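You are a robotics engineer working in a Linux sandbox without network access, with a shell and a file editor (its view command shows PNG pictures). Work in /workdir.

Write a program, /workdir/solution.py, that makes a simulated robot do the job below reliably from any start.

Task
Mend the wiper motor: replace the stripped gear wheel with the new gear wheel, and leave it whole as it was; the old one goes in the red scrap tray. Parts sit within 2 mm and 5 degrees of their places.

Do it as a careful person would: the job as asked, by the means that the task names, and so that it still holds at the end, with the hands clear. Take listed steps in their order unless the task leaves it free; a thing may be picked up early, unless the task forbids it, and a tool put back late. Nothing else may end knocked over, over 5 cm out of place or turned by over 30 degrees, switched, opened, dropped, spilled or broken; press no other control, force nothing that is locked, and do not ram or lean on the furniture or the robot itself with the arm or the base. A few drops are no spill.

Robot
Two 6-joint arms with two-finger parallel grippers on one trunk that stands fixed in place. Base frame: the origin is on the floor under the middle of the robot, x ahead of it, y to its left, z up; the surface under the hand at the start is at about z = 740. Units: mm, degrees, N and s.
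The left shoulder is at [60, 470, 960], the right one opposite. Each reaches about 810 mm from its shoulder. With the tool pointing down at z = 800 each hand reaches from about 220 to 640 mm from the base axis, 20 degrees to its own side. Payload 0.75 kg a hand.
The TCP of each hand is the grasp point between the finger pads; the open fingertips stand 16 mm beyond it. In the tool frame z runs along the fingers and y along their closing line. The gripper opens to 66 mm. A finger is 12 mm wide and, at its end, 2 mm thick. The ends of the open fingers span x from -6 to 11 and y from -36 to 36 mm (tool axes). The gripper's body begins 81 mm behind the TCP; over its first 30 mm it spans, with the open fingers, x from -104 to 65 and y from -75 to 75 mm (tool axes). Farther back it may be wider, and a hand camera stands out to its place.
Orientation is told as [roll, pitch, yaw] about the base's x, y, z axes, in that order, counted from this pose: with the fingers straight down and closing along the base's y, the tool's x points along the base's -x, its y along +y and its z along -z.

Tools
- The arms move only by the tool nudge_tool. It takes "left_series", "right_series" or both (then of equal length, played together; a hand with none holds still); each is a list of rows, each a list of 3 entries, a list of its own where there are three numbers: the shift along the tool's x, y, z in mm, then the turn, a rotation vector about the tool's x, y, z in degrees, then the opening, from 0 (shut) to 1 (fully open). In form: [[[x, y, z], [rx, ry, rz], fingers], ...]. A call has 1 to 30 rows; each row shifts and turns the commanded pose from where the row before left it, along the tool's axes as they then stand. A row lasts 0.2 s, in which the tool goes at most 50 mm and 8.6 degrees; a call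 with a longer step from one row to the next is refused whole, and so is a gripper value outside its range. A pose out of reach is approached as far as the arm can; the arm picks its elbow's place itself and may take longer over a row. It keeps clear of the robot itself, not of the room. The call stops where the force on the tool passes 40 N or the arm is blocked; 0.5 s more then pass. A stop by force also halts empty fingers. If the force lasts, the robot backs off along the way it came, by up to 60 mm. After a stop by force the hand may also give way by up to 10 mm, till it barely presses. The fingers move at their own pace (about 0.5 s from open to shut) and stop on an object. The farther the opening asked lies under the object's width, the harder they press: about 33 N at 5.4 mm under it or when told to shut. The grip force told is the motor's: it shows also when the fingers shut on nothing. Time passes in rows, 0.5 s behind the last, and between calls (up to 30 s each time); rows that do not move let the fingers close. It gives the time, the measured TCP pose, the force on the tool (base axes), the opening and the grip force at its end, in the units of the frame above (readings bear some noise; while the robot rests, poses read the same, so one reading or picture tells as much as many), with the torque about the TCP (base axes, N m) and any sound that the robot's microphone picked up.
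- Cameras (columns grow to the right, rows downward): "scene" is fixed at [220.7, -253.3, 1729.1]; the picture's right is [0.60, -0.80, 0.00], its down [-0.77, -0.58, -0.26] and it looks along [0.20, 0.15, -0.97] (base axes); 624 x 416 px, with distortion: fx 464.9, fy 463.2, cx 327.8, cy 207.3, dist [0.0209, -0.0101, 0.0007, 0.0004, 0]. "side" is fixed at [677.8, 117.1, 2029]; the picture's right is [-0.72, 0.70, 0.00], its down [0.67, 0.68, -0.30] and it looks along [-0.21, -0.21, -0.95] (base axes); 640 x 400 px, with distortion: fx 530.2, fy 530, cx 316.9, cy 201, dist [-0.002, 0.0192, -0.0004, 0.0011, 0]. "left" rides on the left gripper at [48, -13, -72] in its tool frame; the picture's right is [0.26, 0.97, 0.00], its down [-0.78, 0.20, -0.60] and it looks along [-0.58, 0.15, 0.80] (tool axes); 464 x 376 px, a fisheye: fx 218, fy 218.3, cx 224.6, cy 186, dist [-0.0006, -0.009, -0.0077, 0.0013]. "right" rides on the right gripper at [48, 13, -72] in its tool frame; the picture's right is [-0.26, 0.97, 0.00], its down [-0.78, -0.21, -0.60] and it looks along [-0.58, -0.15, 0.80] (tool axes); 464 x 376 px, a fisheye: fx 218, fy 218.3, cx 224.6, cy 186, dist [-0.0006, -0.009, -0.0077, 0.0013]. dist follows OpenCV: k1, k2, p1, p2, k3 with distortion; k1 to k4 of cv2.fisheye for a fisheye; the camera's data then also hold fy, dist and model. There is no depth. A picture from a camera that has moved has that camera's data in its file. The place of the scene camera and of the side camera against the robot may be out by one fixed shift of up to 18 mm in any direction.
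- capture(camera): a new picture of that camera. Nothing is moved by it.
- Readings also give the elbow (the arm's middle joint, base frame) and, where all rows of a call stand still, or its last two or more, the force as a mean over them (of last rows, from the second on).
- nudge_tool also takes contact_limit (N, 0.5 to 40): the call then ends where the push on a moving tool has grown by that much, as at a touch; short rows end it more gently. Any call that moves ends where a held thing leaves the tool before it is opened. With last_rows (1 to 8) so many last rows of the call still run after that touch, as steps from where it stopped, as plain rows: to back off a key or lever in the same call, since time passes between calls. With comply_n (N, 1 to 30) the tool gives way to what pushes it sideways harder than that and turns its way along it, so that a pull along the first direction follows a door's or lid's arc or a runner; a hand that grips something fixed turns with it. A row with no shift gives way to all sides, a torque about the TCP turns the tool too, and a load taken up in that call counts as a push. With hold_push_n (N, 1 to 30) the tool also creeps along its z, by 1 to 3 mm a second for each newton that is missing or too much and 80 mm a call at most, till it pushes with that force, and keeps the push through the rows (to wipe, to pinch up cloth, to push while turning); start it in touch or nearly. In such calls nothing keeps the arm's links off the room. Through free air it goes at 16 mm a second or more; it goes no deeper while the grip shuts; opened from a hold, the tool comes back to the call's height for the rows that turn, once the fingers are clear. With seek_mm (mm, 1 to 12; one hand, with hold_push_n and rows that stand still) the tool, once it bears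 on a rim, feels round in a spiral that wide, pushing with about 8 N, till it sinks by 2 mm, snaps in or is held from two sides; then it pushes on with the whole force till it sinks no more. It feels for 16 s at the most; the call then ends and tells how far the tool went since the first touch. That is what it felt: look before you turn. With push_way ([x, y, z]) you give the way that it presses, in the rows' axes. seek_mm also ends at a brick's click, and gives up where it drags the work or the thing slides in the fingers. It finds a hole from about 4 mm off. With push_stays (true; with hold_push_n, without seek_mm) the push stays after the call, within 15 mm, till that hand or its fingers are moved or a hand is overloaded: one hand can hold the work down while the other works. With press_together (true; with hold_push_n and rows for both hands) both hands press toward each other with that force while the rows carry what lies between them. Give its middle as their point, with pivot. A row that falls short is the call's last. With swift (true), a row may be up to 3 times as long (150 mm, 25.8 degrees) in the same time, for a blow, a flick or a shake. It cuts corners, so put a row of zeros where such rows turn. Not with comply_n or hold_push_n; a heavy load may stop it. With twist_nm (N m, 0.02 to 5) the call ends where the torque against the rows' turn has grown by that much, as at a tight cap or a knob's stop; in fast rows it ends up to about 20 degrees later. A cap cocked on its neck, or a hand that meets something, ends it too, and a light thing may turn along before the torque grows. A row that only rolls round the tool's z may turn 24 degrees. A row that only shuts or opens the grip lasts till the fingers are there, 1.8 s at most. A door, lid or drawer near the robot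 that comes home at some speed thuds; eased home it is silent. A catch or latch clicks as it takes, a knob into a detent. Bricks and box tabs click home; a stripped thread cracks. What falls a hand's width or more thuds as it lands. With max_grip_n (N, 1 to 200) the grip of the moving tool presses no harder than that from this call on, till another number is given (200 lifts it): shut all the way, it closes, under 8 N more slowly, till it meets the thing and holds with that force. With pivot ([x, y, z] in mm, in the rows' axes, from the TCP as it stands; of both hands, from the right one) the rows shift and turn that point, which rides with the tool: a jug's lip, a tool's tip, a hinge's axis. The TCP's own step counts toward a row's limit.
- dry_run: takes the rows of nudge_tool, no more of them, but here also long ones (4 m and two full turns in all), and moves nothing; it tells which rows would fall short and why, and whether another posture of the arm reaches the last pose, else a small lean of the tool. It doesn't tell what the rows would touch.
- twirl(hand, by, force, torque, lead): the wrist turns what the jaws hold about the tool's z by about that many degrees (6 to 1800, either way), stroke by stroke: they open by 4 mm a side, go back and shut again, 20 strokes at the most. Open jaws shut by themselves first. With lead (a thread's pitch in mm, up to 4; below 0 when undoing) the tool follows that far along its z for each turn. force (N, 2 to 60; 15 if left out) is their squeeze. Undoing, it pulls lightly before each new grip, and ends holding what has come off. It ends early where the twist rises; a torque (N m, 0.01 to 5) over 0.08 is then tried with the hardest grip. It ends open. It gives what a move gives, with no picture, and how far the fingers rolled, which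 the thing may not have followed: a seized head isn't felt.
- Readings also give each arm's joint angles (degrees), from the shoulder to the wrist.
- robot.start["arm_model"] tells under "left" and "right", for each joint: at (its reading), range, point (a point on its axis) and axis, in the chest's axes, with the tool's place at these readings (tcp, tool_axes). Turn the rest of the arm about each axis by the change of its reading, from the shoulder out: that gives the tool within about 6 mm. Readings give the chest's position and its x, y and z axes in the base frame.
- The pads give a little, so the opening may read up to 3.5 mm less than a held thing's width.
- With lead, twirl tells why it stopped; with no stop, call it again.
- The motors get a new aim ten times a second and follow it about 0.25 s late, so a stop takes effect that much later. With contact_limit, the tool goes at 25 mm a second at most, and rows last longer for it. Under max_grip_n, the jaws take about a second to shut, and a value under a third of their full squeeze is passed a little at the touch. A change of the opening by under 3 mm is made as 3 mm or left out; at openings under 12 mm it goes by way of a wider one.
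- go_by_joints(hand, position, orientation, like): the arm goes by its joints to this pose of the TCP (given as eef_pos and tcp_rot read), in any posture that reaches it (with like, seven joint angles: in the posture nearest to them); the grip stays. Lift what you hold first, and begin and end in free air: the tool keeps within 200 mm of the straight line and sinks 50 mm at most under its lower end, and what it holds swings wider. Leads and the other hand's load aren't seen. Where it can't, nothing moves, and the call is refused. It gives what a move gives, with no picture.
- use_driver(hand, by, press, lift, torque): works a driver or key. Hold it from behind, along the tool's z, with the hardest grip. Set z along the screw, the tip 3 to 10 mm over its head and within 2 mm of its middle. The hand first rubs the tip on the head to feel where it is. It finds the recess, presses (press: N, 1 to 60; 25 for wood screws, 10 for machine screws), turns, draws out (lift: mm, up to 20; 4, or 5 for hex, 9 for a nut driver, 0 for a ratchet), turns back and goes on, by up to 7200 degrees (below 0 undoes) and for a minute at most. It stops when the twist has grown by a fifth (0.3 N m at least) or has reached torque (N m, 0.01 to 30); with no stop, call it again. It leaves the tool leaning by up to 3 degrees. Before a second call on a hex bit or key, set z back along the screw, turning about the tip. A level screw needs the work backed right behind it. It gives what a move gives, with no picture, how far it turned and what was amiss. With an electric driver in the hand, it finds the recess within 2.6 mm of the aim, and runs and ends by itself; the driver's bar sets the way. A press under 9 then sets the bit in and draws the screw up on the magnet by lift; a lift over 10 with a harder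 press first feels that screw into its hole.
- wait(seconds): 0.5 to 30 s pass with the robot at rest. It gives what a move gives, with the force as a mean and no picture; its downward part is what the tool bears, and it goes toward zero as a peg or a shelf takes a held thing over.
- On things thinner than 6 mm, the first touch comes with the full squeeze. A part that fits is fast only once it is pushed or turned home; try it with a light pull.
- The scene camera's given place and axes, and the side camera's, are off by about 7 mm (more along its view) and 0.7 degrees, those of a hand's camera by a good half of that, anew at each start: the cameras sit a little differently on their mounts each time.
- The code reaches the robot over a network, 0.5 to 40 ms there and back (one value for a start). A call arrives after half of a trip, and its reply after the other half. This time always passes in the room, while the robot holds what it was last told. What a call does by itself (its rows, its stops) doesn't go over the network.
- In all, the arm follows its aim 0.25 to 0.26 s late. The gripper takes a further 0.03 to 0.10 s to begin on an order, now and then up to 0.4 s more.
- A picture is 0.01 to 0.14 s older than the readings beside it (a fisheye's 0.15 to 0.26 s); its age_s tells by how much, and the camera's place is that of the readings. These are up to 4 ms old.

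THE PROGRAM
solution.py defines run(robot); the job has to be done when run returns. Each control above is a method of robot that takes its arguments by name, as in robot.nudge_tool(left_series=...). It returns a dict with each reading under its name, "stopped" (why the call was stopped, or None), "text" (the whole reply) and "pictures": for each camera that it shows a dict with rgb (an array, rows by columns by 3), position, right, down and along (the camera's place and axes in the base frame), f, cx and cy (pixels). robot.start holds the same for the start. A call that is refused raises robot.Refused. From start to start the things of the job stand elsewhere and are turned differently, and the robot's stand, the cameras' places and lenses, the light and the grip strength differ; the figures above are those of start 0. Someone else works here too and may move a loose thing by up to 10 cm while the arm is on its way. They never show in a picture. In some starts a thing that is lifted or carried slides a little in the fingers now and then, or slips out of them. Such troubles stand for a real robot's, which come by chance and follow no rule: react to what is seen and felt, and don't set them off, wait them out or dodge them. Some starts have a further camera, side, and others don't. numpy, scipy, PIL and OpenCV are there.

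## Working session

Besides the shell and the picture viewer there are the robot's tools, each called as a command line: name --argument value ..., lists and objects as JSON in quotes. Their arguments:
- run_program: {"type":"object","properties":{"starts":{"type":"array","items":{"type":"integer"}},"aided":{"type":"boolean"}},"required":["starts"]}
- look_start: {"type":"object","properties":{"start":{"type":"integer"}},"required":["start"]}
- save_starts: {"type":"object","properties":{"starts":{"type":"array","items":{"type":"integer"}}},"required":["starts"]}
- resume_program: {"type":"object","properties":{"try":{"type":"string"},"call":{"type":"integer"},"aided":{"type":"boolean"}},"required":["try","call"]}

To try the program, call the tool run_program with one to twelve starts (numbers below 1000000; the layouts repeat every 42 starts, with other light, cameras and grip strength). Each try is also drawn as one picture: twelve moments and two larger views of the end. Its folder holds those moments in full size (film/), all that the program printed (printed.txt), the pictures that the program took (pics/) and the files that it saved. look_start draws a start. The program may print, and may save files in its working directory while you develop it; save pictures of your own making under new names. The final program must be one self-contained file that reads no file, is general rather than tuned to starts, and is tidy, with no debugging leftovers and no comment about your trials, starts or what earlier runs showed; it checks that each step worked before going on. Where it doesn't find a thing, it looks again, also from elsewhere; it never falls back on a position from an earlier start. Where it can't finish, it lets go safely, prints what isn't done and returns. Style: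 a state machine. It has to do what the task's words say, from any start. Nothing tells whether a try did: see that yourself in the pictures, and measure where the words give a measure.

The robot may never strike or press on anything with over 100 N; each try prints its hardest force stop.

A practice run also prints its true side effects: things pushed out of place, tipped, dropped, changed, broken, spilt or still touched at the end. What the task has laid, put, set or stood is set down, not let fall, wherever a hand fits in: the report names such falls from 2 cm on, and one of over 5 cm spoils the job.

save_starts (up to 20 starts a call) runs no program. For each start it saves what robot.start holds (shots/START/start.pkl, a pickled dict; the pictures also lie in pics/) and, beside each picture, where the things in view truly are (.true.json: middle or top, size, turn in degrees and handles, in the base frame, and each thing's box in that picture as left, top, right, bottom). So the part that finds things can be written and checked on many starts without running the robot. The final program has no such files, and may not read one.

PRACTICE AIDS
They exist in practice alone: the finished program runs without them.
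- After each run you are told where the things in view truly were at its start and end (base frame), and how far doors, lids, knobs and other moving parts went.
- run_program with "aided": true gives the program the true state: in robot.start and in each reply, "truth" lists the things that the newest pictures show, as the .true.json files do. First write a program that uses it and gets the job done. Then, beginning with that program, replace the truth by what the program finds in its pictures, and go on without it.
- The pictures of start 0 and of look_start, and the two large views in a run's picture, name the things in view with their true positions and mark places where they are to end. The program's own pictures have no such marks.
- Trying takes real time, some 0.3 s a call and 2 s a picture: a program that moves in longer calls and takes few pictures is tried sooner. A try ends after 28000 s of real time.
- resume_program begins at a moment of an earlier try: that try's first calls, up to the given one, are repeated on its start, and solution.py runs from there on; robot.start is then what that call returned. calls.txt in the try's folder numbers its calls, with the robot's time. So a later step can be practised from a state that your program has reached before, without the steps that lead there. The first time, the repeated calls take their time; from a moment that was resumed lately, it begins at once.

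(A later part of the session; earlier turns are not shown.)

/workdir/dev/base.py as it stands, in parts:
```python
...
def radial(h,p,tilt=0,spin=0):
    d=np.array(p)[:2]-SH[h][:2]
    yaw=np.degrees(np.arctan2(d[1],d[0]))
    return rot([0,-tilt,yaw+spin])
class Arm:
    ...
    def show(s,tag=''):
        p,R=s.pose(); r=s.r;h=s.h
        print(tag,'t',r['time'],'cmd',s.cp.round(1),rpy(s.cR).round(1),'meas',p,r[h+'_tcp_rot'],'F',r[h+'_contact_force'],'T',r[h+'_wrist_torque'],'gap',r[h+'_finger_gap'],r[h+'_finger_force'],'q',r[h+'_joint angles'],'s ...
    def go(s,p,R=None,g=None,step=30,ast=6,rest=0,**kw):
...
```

```bash
cd /workdir; ls runs/004_start0 runs/004_start0/pics; cat runs/004_start0/printed.txt | cut -c1-900 | head -80; cat runs/004_start0/calls.txt | cut -c1-200 | head
```

```text
runs/004_start0:
calls.txt
film
film.png
pics
printed.txt
solution.py

runs/004_start0/pics:
000_left.json
000_left.png
000_right.json
000_right.png
000_scene.json
000_scene.png
000_side.json
000_side.png
010_right.json
010_right.png
012_right.json
012_right.png
014_right.json
014_right.png
017_right.json
017_right.png
035_scene.json
035_scene.png
036_side.json
036_side.png
['Refused', 'start']
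[{'name': 'new gear wheel', 'centre': [321.0, -183.0, 779.0], 'size': [59.0, 59.0, 54.0], 'yaw': -94.0, 'tilt': 0, 'foot_top_z': [752.0, 806.0]}, {'name': 'gear case cover', 'centre': [427.0, -41.0, 805.0], 'size': [72.0, 72.0, 21.0], 'yaw': -90.0, 'tilt': 1, 'foot_top_z': [794.0, 816.0]}, {'name': 'scrap', 'top': [507.0, -265.0, 756.0], 'size': [114.0, 104.0], 'yaw': -90.0}, {'name': 'red scrap tray', 'centre': [507.0, -265.0, 767.0], 'size': [120.0, 110.0, 30.0], 'yaw': -90.0, 'tilt': 0, 'foot_top_z': [752.0, 782.0]}, {'name': 'wiper motor', 'centre': [442.0, -87.0, 778.0], 'size': [179.0, 108.0, 53.0], 'yaw': -90.0, 'tilt': 1, 'foot_top_z': [750.0, 806.0]}, {'name': 'yellow work board', 'centre': [452.0, -60.0, 761.0], 'size': [550.0, 300.0, 42.0], 'yaw': -90.0, 'tilt': 0, 'foot_top_z': [740.0, 782.0]}]
 t 0.0 cmd [ 289.4   21.9 1053.6] [ 0.7  0.4 -0. ] meas [ 289.4   21.9 1053.6] [0.7, 0.4, 0.0] F [-0.2, -0.3, 1.0] T [0.01, 0.03, 0.03] gap 65.9 0.1 q [62.9, 33.8, 0.0, 41.2, 0.0, 105.8, 62.8] stop None ['scene', 'right', 'left', 'side']
 t 2.6 cmd [ 250.  300. 1050.] [ 0.7  0.4 -0. ] meas [ 251.6  296.8 1048.6] [0.4, 0.4, -0.1] F [2.6, -1.4, 1.5] T [0.02, 0.02, 0.0] gap 65.9 0.0 q [42.2, -18.6, 0.0, 111.5, 0.0, 87.7, 42.0] stop None []
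time: 2.6
left_eef_pos: [251.6, 296.8, 1048.6]
left_tcp_rot: [0.4, 0.4, -0.1]
left_contact_force: [2.6, -1.4, 1.5]
left_wrist_torque: [0.02, 0.02, 0.0]
left_finger_gap: 65.9
left_finger_force: 0.0
left_joint angles: [42.2, -18.6, 0.0, 111.5, 0.0, 87.7, 42.0]
left_elbow: [31.0, 496.1, 1263.1]
right_eef_pos: [366.6, -319.8, 1028.8]
right_tcp_rot: [0.0, 0.6, 0.1]
right_contact_force: [-0.4, 0.1, 0.0]
right_wrist_torque: [-0.03, -0.01, -0.01]
right_finger_gap: 65.9
right_finger_force: 0.0
right_joint angles: [26.0, -2.7, 0.0, 99.3, 0.3, 84.0, 25.8]
right_elbow: [101.2, -450.0, 1262.0]
left joints allow a turn about the tool's z of: [210.0, -130.0]
chest position: [-0.1, 0.0, 960.0]
chest axes: [[1.0, 0.0, 0.0], [0.0, 1.0, 0.0], [0.0, 0.0, 1.0]]
dict_keys(['stopped', 'text', 'time', 'left_eef_pos', 'left_tcp_rot', 'left_contact_force', 'left_wrist_torque', 'left_finger_gap', 'left_finger_force', 'left_joint angles', 'left_elbow', 'right_eef_pos', 'right_tcp_rot', 'right_contact_force', 'right_wrist_torque', 'right_finger_gap', 'right_finger_force', 'right_joint angles', 'right_elbow', "left joints allow a turn about the tool's z of", 'chest position', 'chest axes', 'truth', 'pictures'])
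 t 0.0 cmd [ 366.6 -320.2 1028.6] [-0.1  0.5  0.1] meas [ 366.6 -320.2 1028.6] [-0.1, 0.5, 0.1] F [-0.1, -1.4, 0.2] T [-0.02, 0.0, 0.02] gap 65.9 0.0 q [26.0, -2.7, 0.0, 99.3, 0.2, 84.0, 25.8] stop None ['scene', 'right', 'left', 'side']
zero t 3.3 cmd [ 366.6 -320.2 1028.6] [-0.1  0.5  0.1] meas [ 366.6 -319.8 1028.8] [0.0, 0.6, 0.1] F [-0.9, -0.9, -0.3] T [0.01, -0.03, -0.02] gap 65.9 0.2 q [26.0, -2.7, 0.0, 99.3, 0.3, 84.0, 25.8] stop None []
zero t 4.0 cmd [ 366.6 -320.2 1028.6] [-0.1  0.5  0.1] meas [ 366.6 -319.8 1028.8] [0.0, 0.6, 0.1] F [-0.8, 0.3, -1.0] T [-0.03, -0.04, 0.02] gap 65.9 0.1 q [26.0, -2.7, 0.0, 99.2, 0.3, 84.0, 25.8] stop None []
zero t 4.7 cmd [ 366.6 -320.2 1028.6] [-0.1  0.5  0.1] meas [ 366.6 -319.8 1028.9] [0.0, 0.6, 0.1] F [-0.6, -0.4, 0.4] T [-0.01, -0.04, 0.03] gap 65.9 0.0 q [26.0, -2.7, 0.0, 99.2, 0.3, 84.0, 25.8] stop None []
 t 7.0 cmd [ 380. -100.  950.] [ 0.   0.  49.5] meas [ 379.4 -102.2  951.5] [-0.3, -0.1, 49.0] F [-2.8, -3.5, -1.3] T [0.06, -0.07, -0.02] gap 65.9 0.0 q [49.1, 27.4, 0.0, 71.8, -0.3, 80.8, 0.2] stop None []
zero t 7.7 cmd [ 380. -100.  950.] [ 0.   0.  49.5] meas [ 379.5 -100.8  950.8] [-0.3, -0.1, 49.1] F [-3.5, -4.0, -1.2] T [0.07, 0.0, -0.04] gap 65.9 0.0 q [49.2, 27.6, 0.0, 71.5, -0.3, 80.8, 0.1] stop None []
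zero t 8.4 cmd [ 380. -100.  950.] [ 0.   0.  49.5] meas [ 379.5 -100.7  950.9] [-0.3, -0.1, 49.1] F [-3.5, -4.7, -0.9] T [0.11, -0.01, 0.0] gap 65.9 0.0 q [49.2, 27.6, 0.0, 71.5, -0.3, 80.9, 0.1] stop None []
zero t 9.2 cmd [ 380. -100.  950.] [ 0.   0.  49.5] meas [ 379.6 -100.5  950.9] [-0.3, -0.1, 49.1] F [-3.3, -4.0, -0.8] T [0.06, -0.03, 0.0] gap 65.9 0.1 q [49.2, 27.6, 0.0, 71.4, -0.3, 80.9, 0.1] stop None []
taken
dict_keys(['stopped', 'text', 'taken', 'truth', 'pictures'])
[{'name': 'new gear wheel', 'centre': [321.0, -183.0, 779.0], 'size': [59.0, 59.0, 54.0], 'yaw': -94.0, 'tilt': 0, 'foot_top_z': [752.0, 806.0]}, {'name': 'gear case cover', 'centre': [427.0, -41.0, 805.0], 'size': [72.0, 72.0, 21.0], 'yaw': -90.0, 'tilt': 1, 'foot_top_z': [794.0, 816.0]}, {'name': 'scrap', 'top': [507.0, -265.0, 756.0], 'size': [114.0, 104.0], 'yaw': -90.0}, {'name': 'wiper motor', 'centre': [442.0, -87.0, 778.0], 'size': [179.0, 108.0, 53.0], 'yaw': -90.0, 'tilt': 1, 'foot_top_z': [750.0, 806.0]}, {'name': 'yellow work board', 'centre': [452.0, -60.0, 761.0], 'size': [550.0, 300.0, 42.0], 'yaw': -90.0, 'tilt': 0, 'foot_top_z': [740.0, 782.0]}, {'name': 'red scrap tray', 'centre': [507.0, -265.0, 767.0], 'size': [120.0, 110.0, 30.0], 'yaw': -90.0, 'tilt': 0, 'foot_top_z': [752.0, 782.0]}, {'name': 'wiper motor leaflet', 'centre': [751.0, -102.0, 873.0], 'size': [420.0, 
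 t 10.7 cmd [427. -41. 905.] [ -0.  -10.   49.5] meas [427.  -44.1 903.6] [-0.3, -9.4, 49.5] F [-4.4, -5.0, -0.1] T [-0.07, 0.1, 0.03] gap 65.9 0.1 q [49.4, 39.0, 0.0, 61.6, -0.3, 70.1, 0.0] stop None []
 t 11.8 cmd [427. -41. 875.] [ -0.  -10.   49.5] meas [429.6 -40.4 878.7] [-0.3, -10.2, 49.5] F [0.9, 0.8, 2.0] T [-0.11, 0.07, 0.02] gap 65.9 0.0 q [49.4, 40.7, 0.0, 63.5, -0.3, 65.6, 0.0] stop None []
 t 12.9 cmd [427. -41. 850.] [ -0.  -10.   49.5] meas [429.2 -40.5 853.4] [-0.3, -10.2, 49.6] F [-0.7, 0.1, 2.2] T [-0.05, 0.08, -0.03] gap 65.9 0.1 q [49.4, 42.2, 0.0, 65.7, -0.3, 62.0, -0.1] stop None []
x+1 t 13.6 cmd [428. -41. 850.] [ -0.  -10.   49.5] meas [428.8 -40.8 852.3] [-0.3, -10.0, 49.6] F [-3.2, -2.3, 0.6] T [0.05, 0.03, -0.02] gap 65.9 0.1 q [49.4, 42.3, 0.0, 65.7, -0.3, 62.0, -0.1] stop None []
x+1 t 14.3 cmd [429. -41. 850.] [ -0.  -10.   49.5] meas [428.8 -40.9 852. ] [-0.3, -10.0, 49.6] F [-2.2, -2.2, 0.4] T [0.06, -0.01, -0.01] gap 65.9 0.2 q [49.4, 42.4, 0.0, 65.7, -0.3, 62.0, -0.1] stop None []
x+1 t 15.1 cmd [430. -41. 850.] [ -0.  -10.   49.5] meas [428.8 -40.9 850.5] [-0.3, -9.9, 49.6] F [-3.7, -5.6, 0.1] T [0.08, -0.03, -0.04] gap 65.9 0.2 q [49.4, 42.5, 0.0, 65.7, -0.3, 62.0, 0.0] stop None []
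x+1 t 15.8 cmd [431. -41. 850.] [ -0.  -10.   49.5] meas [430.2 -41.5 850.5] [-0.3, -9.8, 49.4] F [-4.2, -5.0, -1.0] T [0.07, -0.05, -0.01] gap 65.9 0.0 q [49.3, 42.7, 0.0, 65.4, -0.3, 62.2, 0.0] stop None []
x+1 t 16.5 cmd [432. -41. 850.] [ -0.  -10.   49.5] meas [431.2 -42.3 850.3] [-0.3, -9.8, 49.4] F [-4.7, -3.8, 0.6] T [0.09, -0.01, 0.02] gap 65.9 0.0 q [49.1, 42.7, 0.0, 65.3, -0.3, 62.2, -0.2] stop None []
x-1 t 17.2 cmd [431. -41. 850.] [ -0.  -10.   49.5] meas [431.4 -42.2 850.3] [-0.3, -9.8, 49.4] F [-3.1, -3.9, 0.1] T [0.0, -0.02, 0.02] gap 65.9 0.0 q [49.1, 42.7, 0.0, 65.3, -0.3, 62.2, -0.2] stop None []
x-1 t 17.9 cmd [430. -41. 850.] [ -0.  -10.   49.5] meas [431.4 -42.2 850.3] [-0.3, -9.8, 49.4] F [-1.1, -0.4, 1.4] T [-0.04, 0.06, -0.01] gap 65.9 0.1 q [49.1, 42.7, 0.0, 65.3, -0.3, 62.2, -0.2] stop None []
x-1 t 18.6 cmd [429. -41. 850.] [ -0.  -10.   49.5] meas [431.2 -42.2 850.1] [-0.3, -9.8, 49.4] F [1.9, 1.7, 0.5] T [-0.05, 0.08, -0.03] gap 65.9 0.1 q [49.1, 42.7, 0.0, 65.3, -0.3, 62.2, -0.2] stop None []
x-1 t 19.4 cmd [428. -41. 850.] [ -0.  -10.   49.5] meas [431.1 -42.2 849.9] [-0.3, -9.8, 49.4] F [0.8, 1.1, 1.1] T [-0.08, 0.05, -0.04] gap 65.9 0.0 q [49.2, 42.7, 0.0, 65.3, -0.3, 62.2, -0.2] stop None []
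x-1 t 20.1 cmd [427. -41. 850.] [ -0.  -10.   49.5] meas [429.2 -42.1 848.4] [-0.3, -9.6, 49.4] F [2.1, 2.0, 0.9] T [-0.12, 0.08, 0.02] gap 65.9 0.1 q [49.3, 42.7, 0.0, 65.6, -0.3, 62.1, 0.0] stop None []
z+1 t 20.8 cmd [427. -41. 851.] [ -0.  -10.   49.5] meas [429.1 -42.1 848.2] [-0.3, -9.5, 49.5] F [1.4, 0.4, 0.8] T [-0.05, 0.07, -0.02] gap 65.9 0.0 q [49.3, 42.7, 0.0, 65.6, -0.3, 62.1, 0.0] stop None []
z+1 t 21.5 cmd [427. -41. 852.] [ -0.  -10.   49.5] meas [428.9 -42.1 848.2] [-0.3, -9.5, 49.4] F [-0.1, 0.1, 0.1] T [0.08, -0.03, 0.0] gap 65.9 0.1 q [49.3, 42.7, 0.0, 65.7, -0.3, 62.1, 0.0] stop None []
z+1 t 22.2 cmd [427. -41. 853.] [ -0.  -10.   49.5] meas [428.8 -42.1 848.1] [-0.3, -9.5, 49.5] F [0.1, -0.5, 0.6] T [0.09, -0.04, 0.0] gap 65.9 0.1 q [49.4, 42.7, 0.0, 65.7, -0.3, 62.1, 0.0] stop None []
z+1 t 22.9 cmd [427. -41. 854.] [ -0.  -10.   49.5] meas [428.8 -42.3 848.1] [-0.3, -9.4, 49.5] F [-0.2, 0.0, -0.7] T [0.13, -0.08, -0.02] gap 65.9 0.1 q [49.4, 42.7, 0.0, 65.7, -0.3, 62.2, 0.0] stop None []
z+1 t 23.6 cmd [427. -41. 855.] [ -0.  -10.   49.5] meas [428.1 -43.3 848. ] [-0.3, -9.2, 49.5] F [-2.0, -1.8, -0.8] T [0.08, -0.07, -0.03] gap 65.9 0.1 q [49.4, 42.7, 0.0, 65.7, -0.3, 62.5, 0.0] stop None []
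1 2.6 s nudge_tool
2 3.3 s nudge_tool
3 4.0 s nudge_tool
4 4.7 s nudge_tool
5 7.0 s nudge_tool
6 7.7 s nudge_tool
7 8.4 s nudge_tool
8 9.2 s nudge_tool
9 9.2 s capture
10 10.7 s nudge_tool
```

View /workdir/runs/004_start0/film.png

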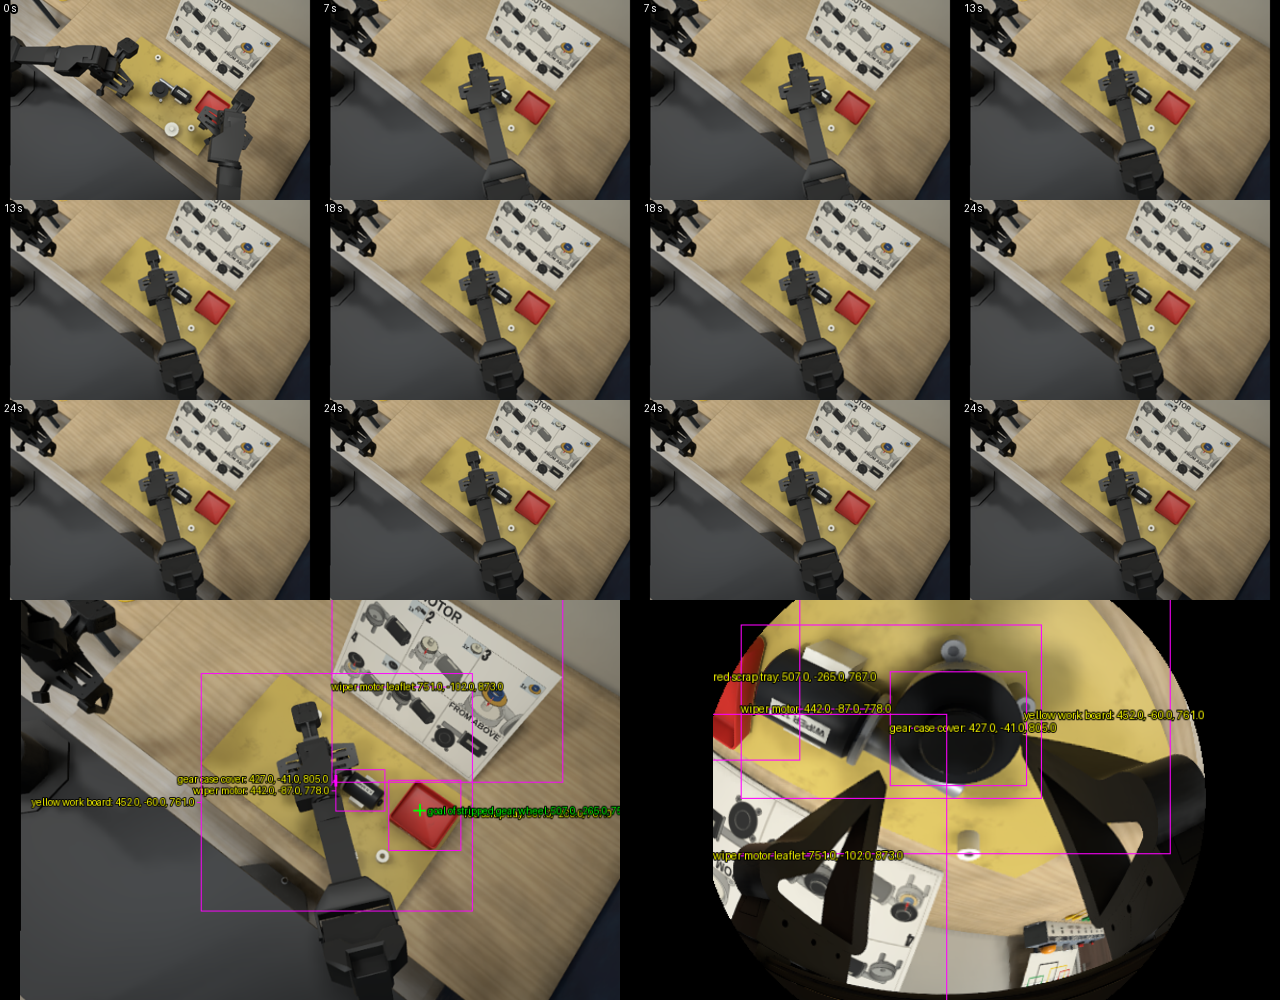

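```bash
cd /workdir; cat > dev/mont.py <<'E'
import sys
from PIL import Image, ImageDraw
# usage: mont.py out scale cols [crop=l,t,r,b] [gamma=g] files...
out=sys.argv[1]; sc=float(sys.argv[2]); cols=int(sys.argv[3]); fs=sys.argv[4:]
crop=None;gam=1
while '=' in fs[0]:
    k,v=fs.pop(0).split('=')
    if k=='crop': crop=[int(x) for x in v.split(',')]
    if k=='gamma': gam=float(v)
ims=[]
for f in fs:
    im=Image.open(f).convert('RGB')
    if crop: im=im.crop(crop)
    if gam!=1: im=im.point(lambda v:255*(v/255)**gam)
    im=im.resize((int(im.width*sc),int(im.height*sc)),Image.BICUBIC)
    ImageDraw.Draw(im).text((3,3),'/'.join(f.split('/')[-3:]).replace('pics/',''),fill=(0,255,0))
    ims.append(im)
w=max(i.width for i in ims);h=max(i.height for i in ims)
W=Image.new('RGB',(w*cols,h*((len(ims)+cols-1)//cols)))
for k,im in enumerate(ims): W.paste(im,((k%cols)*w,(k//cols)*h))
W.save(out)
E
python3 dev/mont.py dev/a.png 2 2 gamma=0.7 runs/004_start0/pics/01*_right.png
```

```text
(no output)
```

View /workdir/dev/a.png

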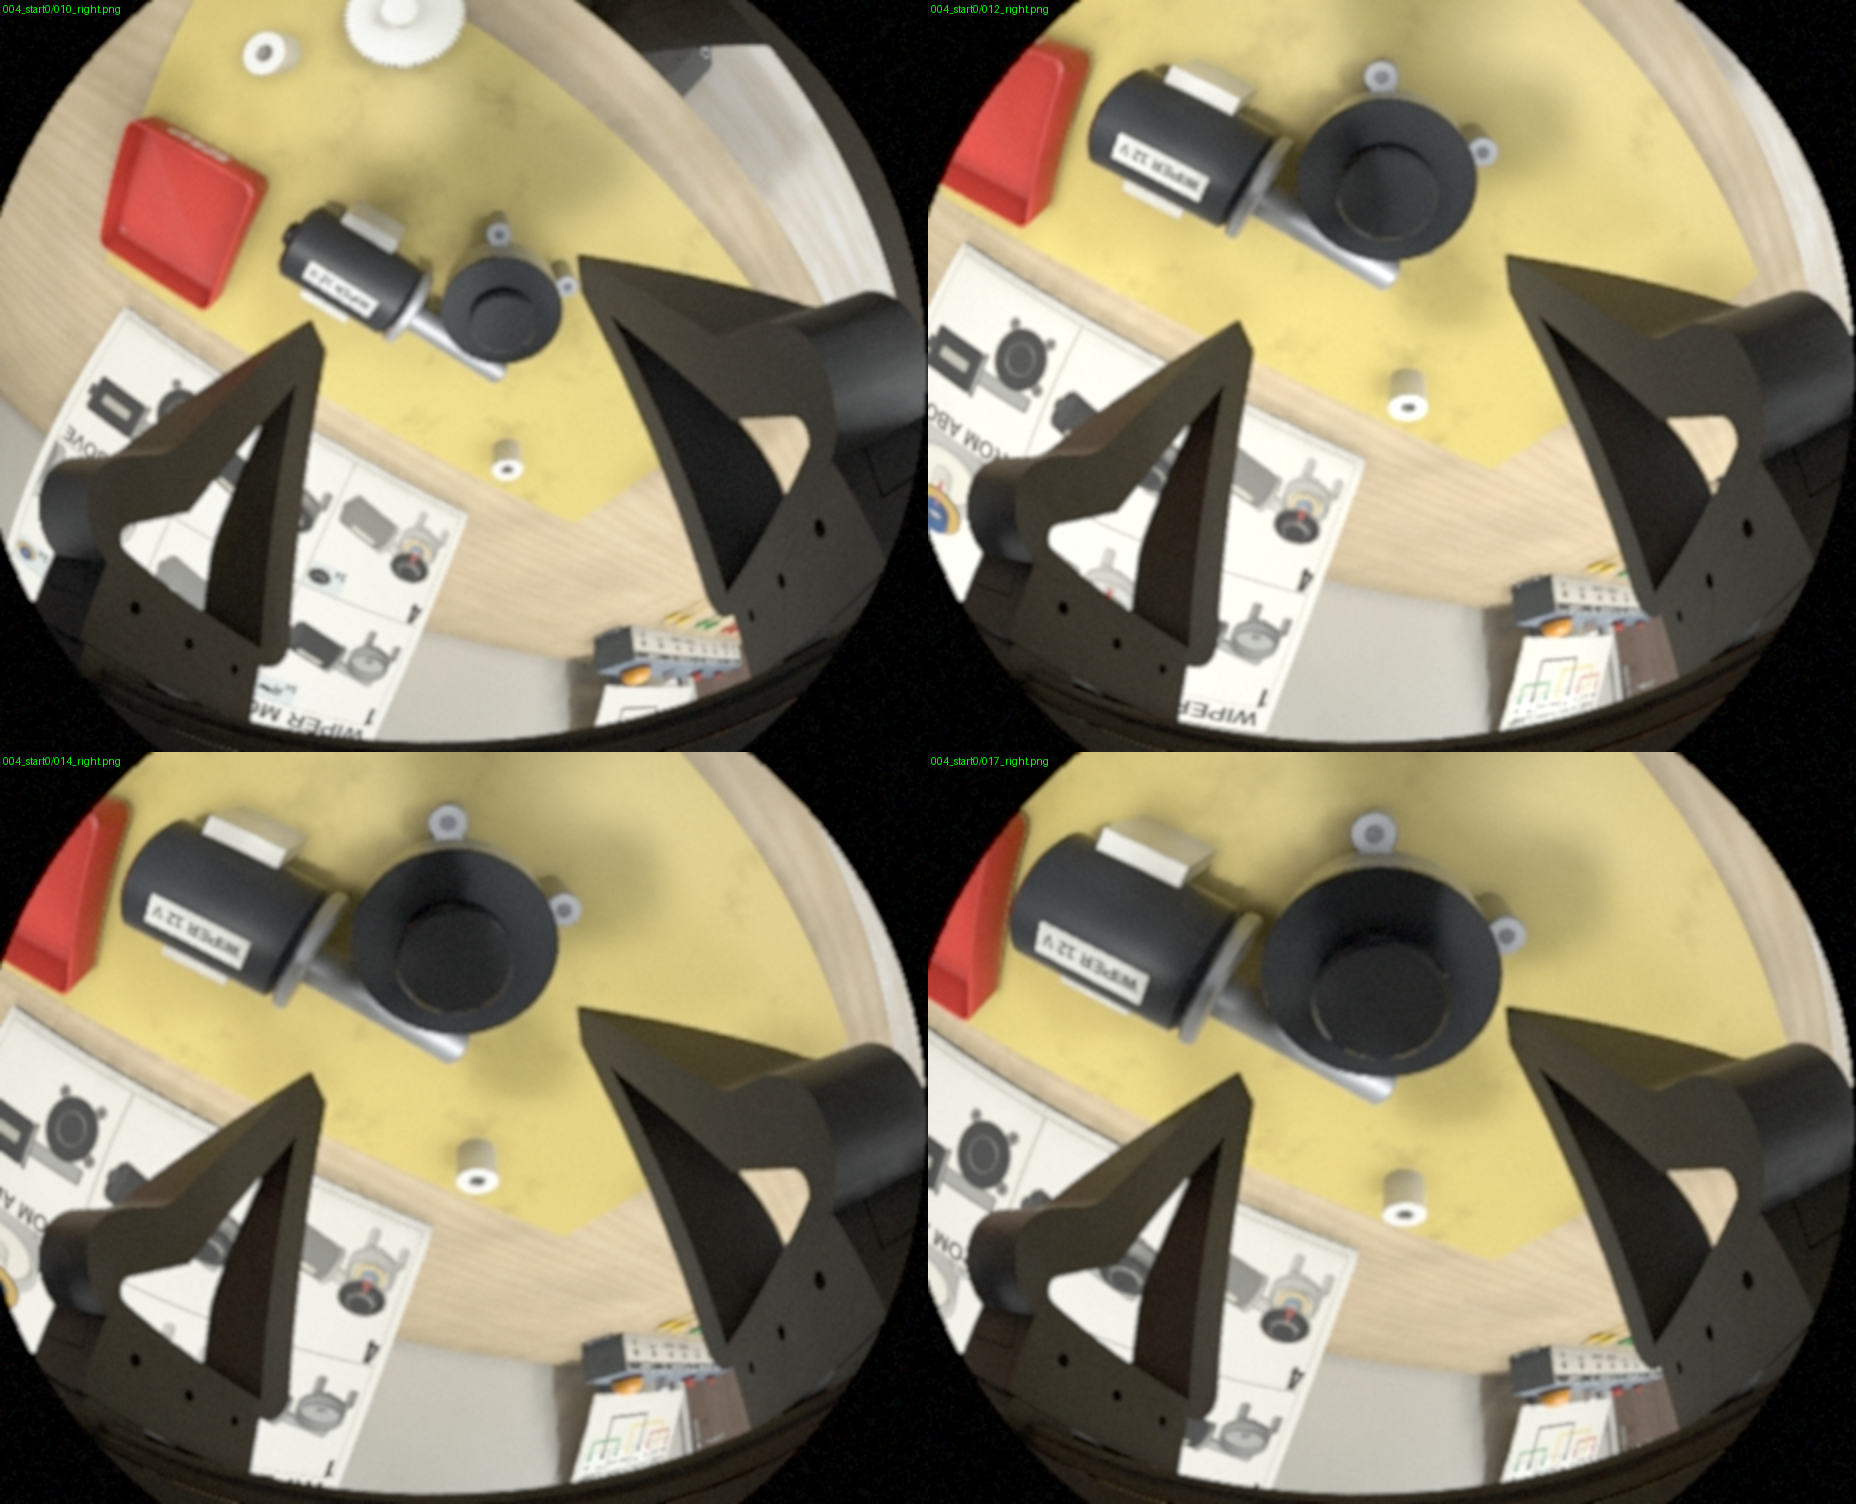

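```bash
cd /workdir; cat > dev/cam.py <<'E'
import numpy as np, json, cv2
from PIL import Image
from scipy.spatial.transform import Rotation as Rot
class Cam:
    def __init__(s,d):
        s.d=d; s.p=np.array(d['position'],float)
        R=np.array([d['right'],d['down'],d['along']],float).T
        U,_,Vt=np.linalg.svd(R); s.R=U@Vt
        s.f=np.array([d['f'],d.get('fy',d['f'])]); s.c=np.array([d['cx'],d['cy']]); s.k=np.array(d.get('dist',[0]*5),float); s.fish=d.get('model')=='fisheye'
        s.rgb=d.get('rgb')
    def moved(s,x):
        import copy
        c=copy.copy(s); c.p=s.p+x[:3]; c.R=Rot.from_rotvec(x[3:6],degrees=True).as_matrix()@s.R; return c
    def proj(s,P):
        q=(np.asarray(P,float)-s.p)@s.R
        if s.fish:
            r=np.hypot(q[...,0],q[...,1])+1e-9; t=np.arctan2(r,q[...,2]); t2=t*t; k=s.k
            td=t*(1+t2*(k[0]+t2*(k[1]+t2*(k[2]+t2*k[3]))))
            return q[...,:2]*(td/r)[...,None]*s.f+s.c
        x=q[...,0]/q[...,2]; y=q[...,1]/q[...,2]; r2=x*x+y*y; k=s.k
        g=1+r2*(k[0]+r2*(k[1]+r2*k[4]))
        return np.stack([x*g+2*k[2]*x*y+k[3]*(r2+2*x*x),y*g+k[2]*(r2+2*y*y)+2*k[3]*x*y],-1)*s.f+s.c
    def ray(s,uv):
        m=(np.asarray(uv,float)-s.c)/s.f
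        if s.fish:
            td=np.hypot(m[...,0],m[...,1])+1e-9; t=td.copy(); k=s.k
            for _ in range(8):
                t2=t*t; t=td/(1+t2*(k[0]+t2*(k[1]+t2*(k[2]+t2*k[3]))))
            q=np.concatenate([m*(np.sin(t)/td)[...,None],np.cos(t)[...,None]],-1)
        else:
            x=m.copy();k=s.k
            for _ in range(8):
                r2=(x*x).sum(-1); x=m/(1+r2*(k[0]+r2*k[1]))[...,None]
            q=np.concatenate([x,np.ones_like(x[...,:1])],-1); q/=np.linalg.norm(q,axis=-1,keepdims=True)
        return q@s.R.T
    def onz(s,uv,z):
        r=s.ray(uv); return s.p+r*((z-s.p[2])/r[...,2])[...,None]
def load(path):
    path=path.replace('.png','')
    d=json.load(open(path+'.json')); d['rgb']=np.array(Image.open(path+'.png').convert('RGB')); return Cam(d)
def circle(c,r,n=60):
    a=np.linspace(0,2*np.pi,n,endpoint=False); return np.array(c,float)+r*np.stack([np.cos(a),np.sin(a),0*a],-1)
def line(a,b,n=40): return np.linspace(a,b,n)
def draw(cam,curves,sc=3,gamma=0.7,im=None):
    if im is None:
        im=(255*(cam.rgb/255.)**gamma).astype(np.uint8); im=cv2.resize(im,None,fx=sc,fy=sc,interpolation=cv2.INTER_CUBIC)
    for P in curves:
        for u in cam.proj(P):
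            if np.all(np.abs(u)<2000): cv2.circle(im,tuple(((u+.5)*sc-.5).round().astype(int).tolist()),1,(255,0,255),-1)
    return im
def ortho(cam,c,z,half,res):
    g=np.arange(-half,half,res); X,Y=np.meshgrid(g,g)
    P=np.stack([c[0]-Y,c[1]-X,0*X+z],-1); u=cam.proj(P).astype(np.float32)
    return cv2.remap(cam.rgb,u[...,0],u[...,1],cv2.INTER_CUBIC)
E
cat > dev/t1.py <<'E'
import sys; sys.path.insert(0,'dev')
from cam import *
ims=[]
for n in ['010','017']:
    c=load(f'runs/004_start0/pics/{n}_right')
    B=[[302,-335,752],[602,-335,752],[602,215,752],[302,215,752]]
    ims.append(draw(c,[circle([427,-41,806],36),circle([427,-41,816],19),circle([321,-183,790],29.5)]+[line(B[i],B[(i+1)%4],80) for i in range(4)],2))
Image.fromarray(np.hstack(ims)).save('dev/a.png')
E
python3 dev/t1.py
```

```text
(no output)
```

View /workdir/dev/a.png

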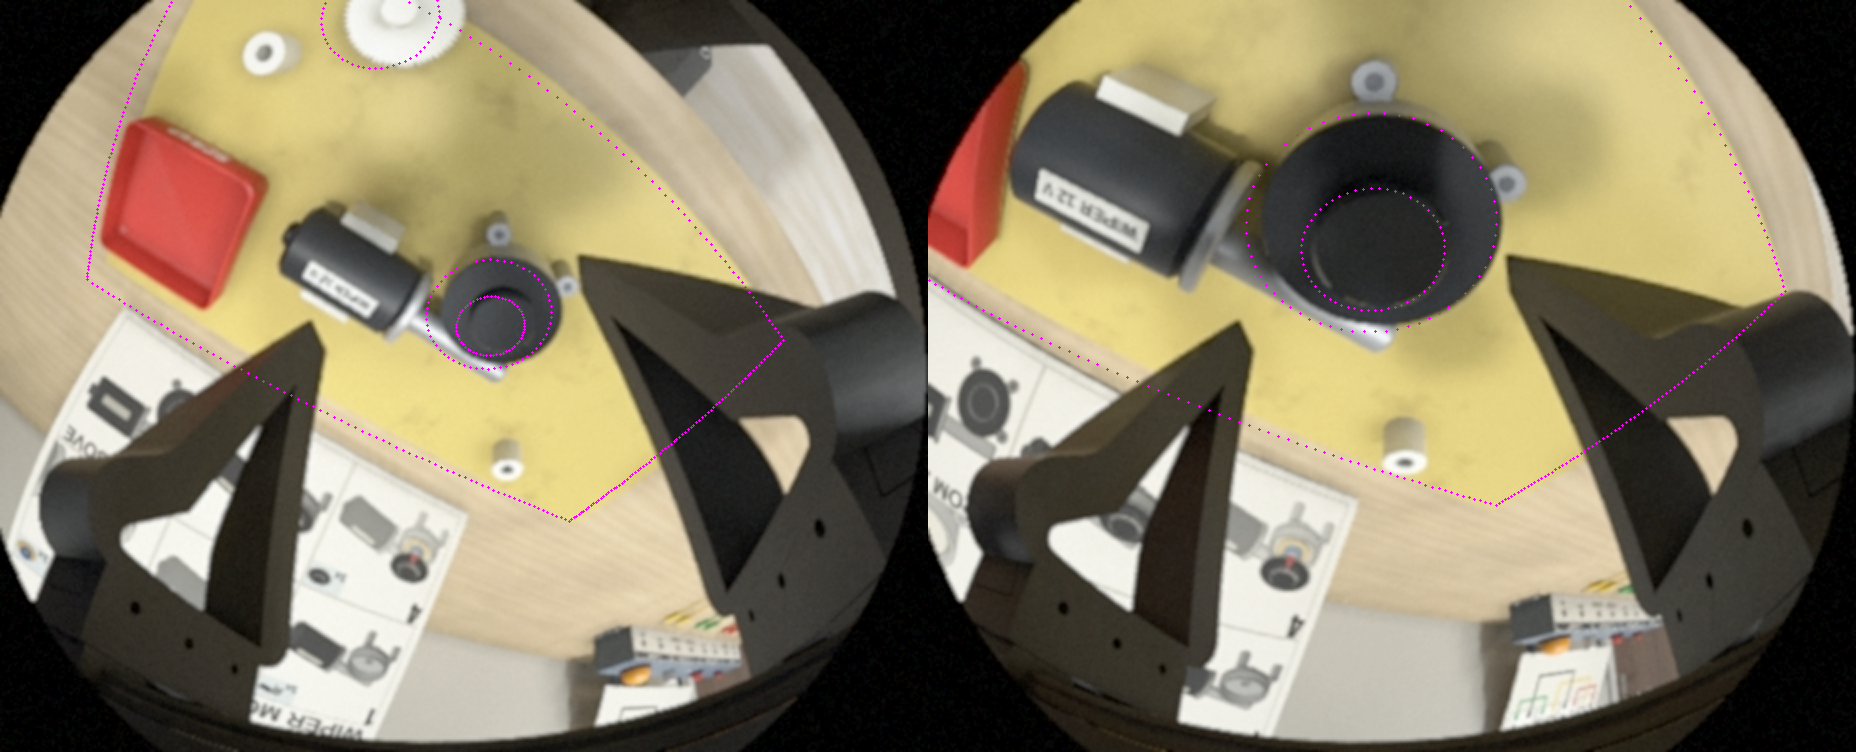

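```bash
cd /workdir; cat dev/base.py > solution.py; cat >> solution.py <<'E'
def run(robot):
    L=Arm(robot,'left'); A=Arm(robot,'right')
    L.go([250,300,1050])
    c=np.array([427,-41,805.])
    R=radial('right',c,0)
    A.go([400,-80,930],R,rest=2); A.show()
    for g in [1,0.6,0.3,0]:
        A.go(A.cp,g=g,rest=4); A.show(); robot.capture(camera='right')
    c=c+np.array([-2,2,0])
    A.go(c+[0,0,50],R,g=1,rest=2); A.show(); robot.capture(camera='right')
    A.go(c+[0,0,32],R,g=0.85,rest=2); A.show(); robot.capture(camera='right')
    A.go(c+[0,0,17],R,step=3,rest=2); A.show(); robot.capture(camera='right')
    A.go(A.cp,g=0,rest=5); A.show(); robot.capture(camera='right')
    for i in range(4):
        A.go(A.cp+[0,0,6],step=3,rest=2); A.show(); r=robot.capture(camera='right'); print([t for t in r['truth'] if 'gear' in t['name'] or 'motor'==t['name'][-5:]])
    A.go(A.cp+[0,0,30],rest=2); A.show(); robot.capture(camera='right')
    A.go([360,60,880],radial('right',[360,60],0),rest=2); A.show(); robot.capture(camera='right')
    r=robot.capture(camera='scene'); print(r['truth'])
    r=robot.capture(camera='side')
    p=np.array([400,-10,880]); L.go(p+[-100,100,50],radial('left',p,30),rest=2); L.show(); robot.capture(camera='left')
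E
```

```text
(no output)
```

run_program --starts '[0]' --aided true

```text
start 0: the program ran to its end; ended at 29 s after 34 calls; force stops 0; side effects: wm cover is still touched; picture: runs/005_start0/film.png
truly, at the start (base frame, mm): new gear wheel middle [321.0, -183.0, 779.0], turned -94.0 degrees; gear case cover middle [427.0, -41.0, 805.0], turned -90.0 degrees; scrap top [507.0, -265.0, 756.0], turned -90.0 degrees; red scrap tray middle [507.0, -265.0, 767.0], turned -90.0 degrees; wiper motor middle [442.0, -87.0, 778.0], turned -90.0 degrees; yellow work board middle [452.0, -60.0, 761.0], turned -90.0 degrees
truly, at the end (base frame, mm): new gear wheel middle [321.0, -184.0, 779.0], turned -94.0 degrees; contact disc middle [426.0, -41.0, 801.0], turned -90.0 degrees; gear case cover middle [380.0, 26.0, 852.0], turned -80.0 degrees; stripped gear wheel middle [426.0, -41.0, 783.0], turned -89.0 degrees; scrap top [507.0, -265.0, 756.0], turned -90.0 degrees; yellow work board middle [452.0, -60.0, 761.0], turned -90.0 degrees; wiper motor middle [441.0, -88.0, 778.0], turned -90.0 degrees; red scrap tray middle [507.0, -265.0, 767.0], turned -90.0 degrees; wiper motor leaflet middle [751.0, -102.0, 873.0], turned -93.0 degrees
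.7 cmd [425. -39. 846.] [ 0.   0.  49.5] meas [424.4 -41.  832.5] [-0.3, 1.5, 49.1] F [-0.6, -1.2, -1.7] T [0.11, -0.1, -0.02] gap 36.5 33.0 q [49.8, 52.7, 0.0, 49.3, -0.3, 79.6, 0.6] stop None []
[{'name': 'new gear wheel', 'centre': [321.0, -184.0, 779.0], 'size': [59.0, 59.0, 54.0], 'yaw': -94.0, 'tilt': 0, 'foot_top_z': [752.0, 806.0]}, {'name': 'gear case cover', 'centre': [425.0, -43.0, 812.0], 'size': [72.0, 72.0, 21.0], 'yaw': -88.0, 'tilt': 8, 'foot_top_z': [794.0, 829.0]}, {'name': 'wiper motor', 'centre': [441.0, -88.0, 778.0], 'size': [179.0, 108.0, 53.0], 'yaw': -90.0, 'tilt': 1, 'foot_top_z': [750.0, 806.0]}]
 t 24.9 cmd [425. -39. 876.] [ 0.   0.  49.5] meas [422.4 -43.6 851.3] [-0.3, 2.9, 49.1] F [0.0, 0.0, -2.5] T [0.09, -0.05, -0.01] gap 36.5 32.1 q [49.7, 52.0, 0.0, 47.0, -0.3, 83.9, 0.6] stop None []
 t 26.0 cmd [360.  60. 880.] [ 0.   0.  60.5] meas [380.3  27.7 875.8] [-0.5, 0.6, 57.0] F [-3.0, -3.6, -0.2] T [0.06, -0.03, 0.0] gap 36.5 32.6 q [57.4, 64.9, 0.0, 17.0, -0.5, 98.7, 0.3] stop None []
[{'name': 'new gear wheel', 'centre': [321.0, -184.0, 779.0], 'size': [59.0, 59.0, 54.0], 'yaw': -94.0, 'tilt': 0, 'foot_top_z': [752.0, 806.0]}, {'name': 'contact disc', 'centre': [426.0, -41.0, 801.0], 'size': [48.0, 48.0, 13.0], 'yaw': -90.0, 'tilt': 1, 'foot_top_z': [794.0, 807.0]}, {'name': 'gear case cover', 'centre': [380.0, 25.0, 854.0], 'size': [72.0, 72.0, 21.0], 'yaw': -80.0, 'tilt': 11, 'foot_top_z': [834.0, 873.0]}, {'name': 'stripped gear wheel', 'centre': [426.0, -41.0, 783.0], 'size': [59.0, 59.0, 54.0], 'yaw': -89.0, 'tilt': 1, 'foot_top_z': [756.0, 811.0]}, {'name': 'scrap', 'top': [507.0, -265.0, 756.0], 'size': [114.0, 104.0], 'yaw': -90.0}, {'name': 'yellow work board', 'centre': [452.0, -60.0, 761.0], 'size': [550.0, 300.0, 42.0], 'yaw':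 -90.0, 'tilt': 0, 'foot_top_z': [740.0, 782.0]}, {'name': 'wiper motor', 'centre': [441.0, -88.0, 778.0], 'size': [179.0, 108.0, 53.0], 'yaw': -90.0, 'tilt': 1, 'foot_top_z': [750.0, 806.0]}, {'name': 'red scrap tray', 'centre': [507.0, -265.0, 767.0], 'size': [120.0, 110.0, 30.0], 'yaw': -90.0, 'tilt': 0, 'foot_top_z': [752.0, 782.0]}, {'name': 'wiper motor leaflet', 'centre': [751.0, -102.0, 873.0], 'size': [420.0, 193.0, 265.0], 'yaw': -93.0, 'tilt': 0, 'foot_top_z': [740.0, 1005.0]}]
 t 29.1 cmd [300.  90. 930.] [  0.  -30.  -54.7] meas [299.3  93.6 933.6] [0.0, -30.2, -54.5] F [-0.8, 2.7, -0.1] T [0.13, 0.05, 0.03] gap 65.9 0.0 q [58.5, 4.9, 0.0, 114.6, -4.0, 30.6, 6.8] stop None []
```

```bash
cd /workdir; d=$(ls -d runs/* | tail -1); cat $d/printed.txt | cut -c1-1200; ls $d/pics/*.png
```

```text
 t 5.3 cmd [400. -80. 930.] [ 0.   0.  49.5] meas [401.2 -82.  933. ] [-0.3, -0.2, 49.0] F [-2.4, -3.4, -0.6] T [0.07, 0.01, -0.04] gap 65.9 0.1 q [48.8, 34.5, 0.0, 63.4, -0.3, 82.0, -0.2] stop None []
 t 6.8 cmd [400. -80. 930.] [ 0.   0.  49.5] meas [401.2 -81.8 933.1] [-0.3, -0.2, 49.0] F [-3.5, -3.9, -0.6] T [0.04, 0.01, -0.01] gap 65.9 0.0 q [48.8, 34.5, 0.0, 63.3, -0.3, 82.0, -0.2] stop None []
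 t 8.5 cmd [400. -80. 930.] [ 0.   0.  49.5] meas [401.6 -81.4 932.2] [-0.3, 0.2, 49.1] F [-4.6, -5.1, -1.3] T [0.11, -0.03, -0.01] gap 39.9 0.0 q [48.8, 35.0, 0.0, 62.6, -0.3, 82.7, -0.3] stop None []
 t 10.2 cmd [400. -80. 930.] [ 0.   0.  49.5] meas [401.8 -81.5 932.1] [-0.4, 0.2, 49.3] F [-0.8, -1.8, 0.3] T [0.01, 0.01, -0.03] gap 19.9 0.0 q [48.8, 35.0, 0.0, 62.6, -0.4, 82.7, -0.4] stop None []
 t 11.9 cmd [400. -80. 930.] [ 0.   0.  49.5] meas [401.5 -81.1 932. ] [-0.2, 0.2, 49.2] F [-1.0, -1.7, -0.3] T [-0.08, -0.03, -0.05] gap 0.0 25.8 q [48.8, 35.1, 0.0, 62.6, -0.2, 82.7, -0.4] stop None []
 t 13.5 cmd [425. -39. 855.] [ 0.   0.  49.5] meas [425. -43. 856.] [-0.4, 0.6, 49.3] F [-5.2, -7.0, 0.5] T [-0.05, 0.04, -0.01] gap 65.9 0.1 q [49.6, 50.1, 0.0, 49.7, -0.4, 80.8, 0.3] stop None []
 t 14.6 cmd [425. -39. 837.] [ 0.   0.  49.5] meas [427.5 -39.6 841.9] [-0.4, -0.4, 49.3] F [0.7, 1.0, 2.2] T [-0.1, 0.02, 0.02] gap 56.1 0.1 q [49.6, 51.1, 0.0, 50.6, -0.4, 78.0, 0.3] stop None []
 t 16.5 cmd [425. -39. 822.] [ 0.   0.  49.5] meas [428.1 -38.7 825.6] [-0.3, -0.3, 49.4] F [2.4, 1.1, 1.0] T [-0.07, 0.02, 0.01] gap 56.1 0.0 q [49.6, 52.5, 0.0, 51.0, -0.4, 76.2, 0.3] stop None []
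 t 18.4 cmd [425. -39. 822.] [ 0.   0.  49.5] meas [427.1 -38.5 825.3] [-0.3, -0.2, 49.3] F [-2.8, -4.3, 1.8] T [0.13, 0.0, -0.03] gap 36.8 32.9 q [49.7, 52.5, 0.0, 51.1, -0.3, 76.2, 0.4] stop None []
 t 19.8 cmd [425. -39. 828.] [ 0.   0.  49.5] meas [426.7 -38.9 825.4] [-0.3, 0.0, 49.4] F [-1.5, -1.4, -5.3] T [0.17, -0.1, 0.06] gap 36.8 33.2 q [49.7, 52.5, 0.0, 51.0, -0.3, 76.5, 0.3] stop None []
[{'name': 'new gear wheel', 'centre': [321.0, -183.0, 779.0], 'size': [59.0, 59.0, 54.0], 'yaw': -94.0, 'tilt': 0, 'foot_top_z': [752.0, 806.0]}, {'name': 'gear case cover', 'centre': [427.0, -41.0, 805.0], 'size': [72.0, 72.0, 21.0], 'yaw': -90.0, 'tilt': 1, 'foot_top_z': [794.0, 816.0]}, {'name': 'wiper motor', 'centre': [442.0, -87.0, 778.0], 'size': [179.0, 108.0, 53.0], 'yaw': -90.0, 'tilt': 1, 'foot_top_z': [750.0, 806.0]}]
 t 21.1 cmd [425. -39. 834.] [ 0.   0.  49.5] meas [426.6 -39.  825.5] [-0.3, 0.2, 49.4] F [3.2, 3.5, -6.4] T [0.25, -0.23, -0.06] gap 36.8 32.8 q [49.7, 52.7, 0.0, 50.7, -0.3, 76.8, 0.4] stop None []
[{'name': 'new gear wheel', 'centre': [321.0, -183.0, 779.0], 'size': [59.0, 59.0, 54.0], 'yaw': -94.0, 'tilt': 0, 'foot_top_z': [752.0, 806.0]}, {'name': 'gear case cover', 'centre': [427.0, -41.0, 805.0], 'size': [72.0, 72.0, 21.0], 'yaw': -90.0, 'tilt': 1, 'foot_top_z': [794.0, 816.0]}, {'name': 'wiper motor', 'centre': [442.0, -87.0, 778.0], 'size': [179.0, 108.0, 53.0], 'yaw': -90.0, 'tilt': 1, 'foot_top_z': [750.0, 807.0]}]
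 t 22.4 cmd [425. -39. 840.] [ 0.   0.  49.5] meas [424.4 -40.3 828.4] [-0.2, 1.1, 49.2] F [-2.4, -0.8, -8.1] T [0.23, -0.01, -0.09] gap 36.8 32.6 q [49.8, 52.7, 0.0, 50.1, -0.2, 78.3, 0.6] stop None []
[{'name': 'new gear wheel', 'centre': [321.0, -184.0, 779.0], 'size': [59.0, 59.0, 54.0], 'yaw': -94.0, 'tilt': 0, 'foot_top_z': [752.0, 806.0]}, {'name': 'gear case cover', 'centre': [425.0, -43.0, 808.0], 'size': [72.0, 72.0, 21.0], 'yaw': -89.0, 'tilt': 3, 'foot_top_z': [794.0, 821.0]}, {'name': 'wiper motor', 'centre': [441.0, -88.0, 780.0], 'size': [179.0, 108.0, 53.0], 'yaw': -90.0, 'tilt': 3, 'foot_top_z': [748.0, 812.0]}]
 t 23.7 cmd [425. -39. 846.] [ 0.   0.  49.5] meas [424.4 -41.  832.5] [-0.3, 1.5, 49.1] F [-0.6, -1.2, -1.7] T [0.11, -0.1, -0.02] gap 36.5 33.0 q [49.8, 52.7, 0.0, 49.3, -0.3, 79.6, 0.6] stop None []
[{'name': 'new gear wheel', 'centre': [321.0, -184.0, 779.0], 'size': [59.0, 59.0, 54.0], 'yaw': -94.0, 'tilt': 0, 'foot_top_z': [752.0, 806.0]}, {'name': 'gear case cover', 'centre': [425.0, -43.0, 812.0], 'size': [72.0, 72.0, 21.0], 'yaw': -88.0, 'tilt': 8, 'foot_top_z': [794.0, 829.0]}, {'name': 'wiper motor', 'centre': [441.0, -88.0, 778.0], 'size': [179.0, 108.0, 53.0], 'yaw': -90.0, 'tilt': 1, 'foot_top_z': [750.0, 806.0]}]
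 t 24.9 cmd [425. -39. 876.] [ 0.   0.  49.5] meas [422.4 -43.6 851.3] [-0.3, 2.9, 49.1] F [0.0, 0.0, -2.5] T [0.09, -0.05, -0.01] gap 36.5 32.1 q [49.7, 52.0, 0.0, 47.0, -0.3, 83.9, 0.6] stop None []
 t 26.0 cmd [360.  60. 880.] [ 0.   0.  60.5] meas [380.3  27.7 875.8] [-0.5, 0.6, 57.0] F [-3.0, -3.6, -0.2] T [0.06, -0.03, 0.0] gap 36.5 32.6 q [57.4, 64.9, 0.0, 17.0, -0.5, 98.7, 0.3] stop None []
[{'name': 'new gear wheel', 'centre': [321.0, -184.0, 779.0], 'size': [59.0, 59.0, 54.0], 'yaw': -94.0, 'tilt': 0, 'foot_top_z': [752.0, 806.0]}, {'name': 'contact disc', 'centre': [426.0, -41.0, 801.0], 'size': [48.0, 48.0, 13.0], 'yaw': -90.0, 'tilt': 1, 'foot_top_z': [794.0, 807.0]}, {'name': 'gear case cover', 'centre': [380.0, 25.0, 854.0], 'size': [72.0, 72.0, 21.0], 'yaw': -80.0, 'tilt': 11, 'foot_top_z': [834.0, 873.0]}, {'name': 'stripped gear wheel', 'centre': [426.0, -41.0, 783.0], 'size': [59.0, 59.0, 54.0], 'yaw': -89.0, 'tilt': 1, 'foot_top_z': [756.0, 811.0]}, {'name': 'scrap', 'top': [507.0, -265.0, 756.0], 'size': [114.0, 104.0], 'yaw': -90.0}, {'name': 'yellow work board', 'centre': [452.0, -60.0, 761.0], 'size': [550.0, 300.0, 42.0], 'yaw': -90.0, 'tilt': 0, 'foot_top_z': [740.0, 782.0]}, {'name': 'wiper motor', 'centre': [441.0, -88.0, 778.0], 'size': [179.0, 108.0, 53.0], 'yaw': -90.0, 'tilt': 1, 'foot_top_z': [750.0, 806.0]}, {'name': 'red scrap tray', 'centre': [507.0, -265.0, 767.0], 'size': [120.0, 110.0, 30.0], 'yaw': -90.0, 'tilt': 0, 'foot_top_z': [752.0, 782.0]}, {'name': 'wiper motor leaflet', 'centre': [751.0, -102.0, 873.0], 'size': [420.0, 193.0, 26
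 t 29.1 cmd [300.  90. 930.] [  0.  -30.  -54.7] meas [299.3  93.6 933.6] [0.0, -30.2, -54.5] F [-0.8, 2.7, -0.1] T [0.13, 0.05, 0.03] gap 65.9 0.0 q [58.5, 4.9, 0.0, 114.6, -4.0, 30.6, 6.8] stop None []
runs/005_start0/pics/000_left.png
runs/005_start0/pics/000_right.png
runs/005_start0/pics/000_scene.png
runs/005_start0/pics/000_side.png
runs/005_start0/pics/005_right.png
runs/005_start0/pics/007_right.png
runs/005_start0/pics/009_right.png
runs/005_start0/pics/012_right.png
runs/005_start0/pics/014_right.png
runs/005_start0/pics/016_right.png
runs/005_start0/pics/018_right.png
runs/005_start0/pics/021_right.png
runs/005_start0/pics/023_right.png
runs/005_start0/pics/025_right.png
runs/005_start0/pics/027_right.png
runs/005_start0/pics/030_right.png
runs/005_start0/pics/032_right.png
runs/005_start0/pics/034_right.png
runs/005_start0/pics/035_scene.png
runs/005_start0/pics/036_side.png
runs/005_start0/pics/038_left.png
```

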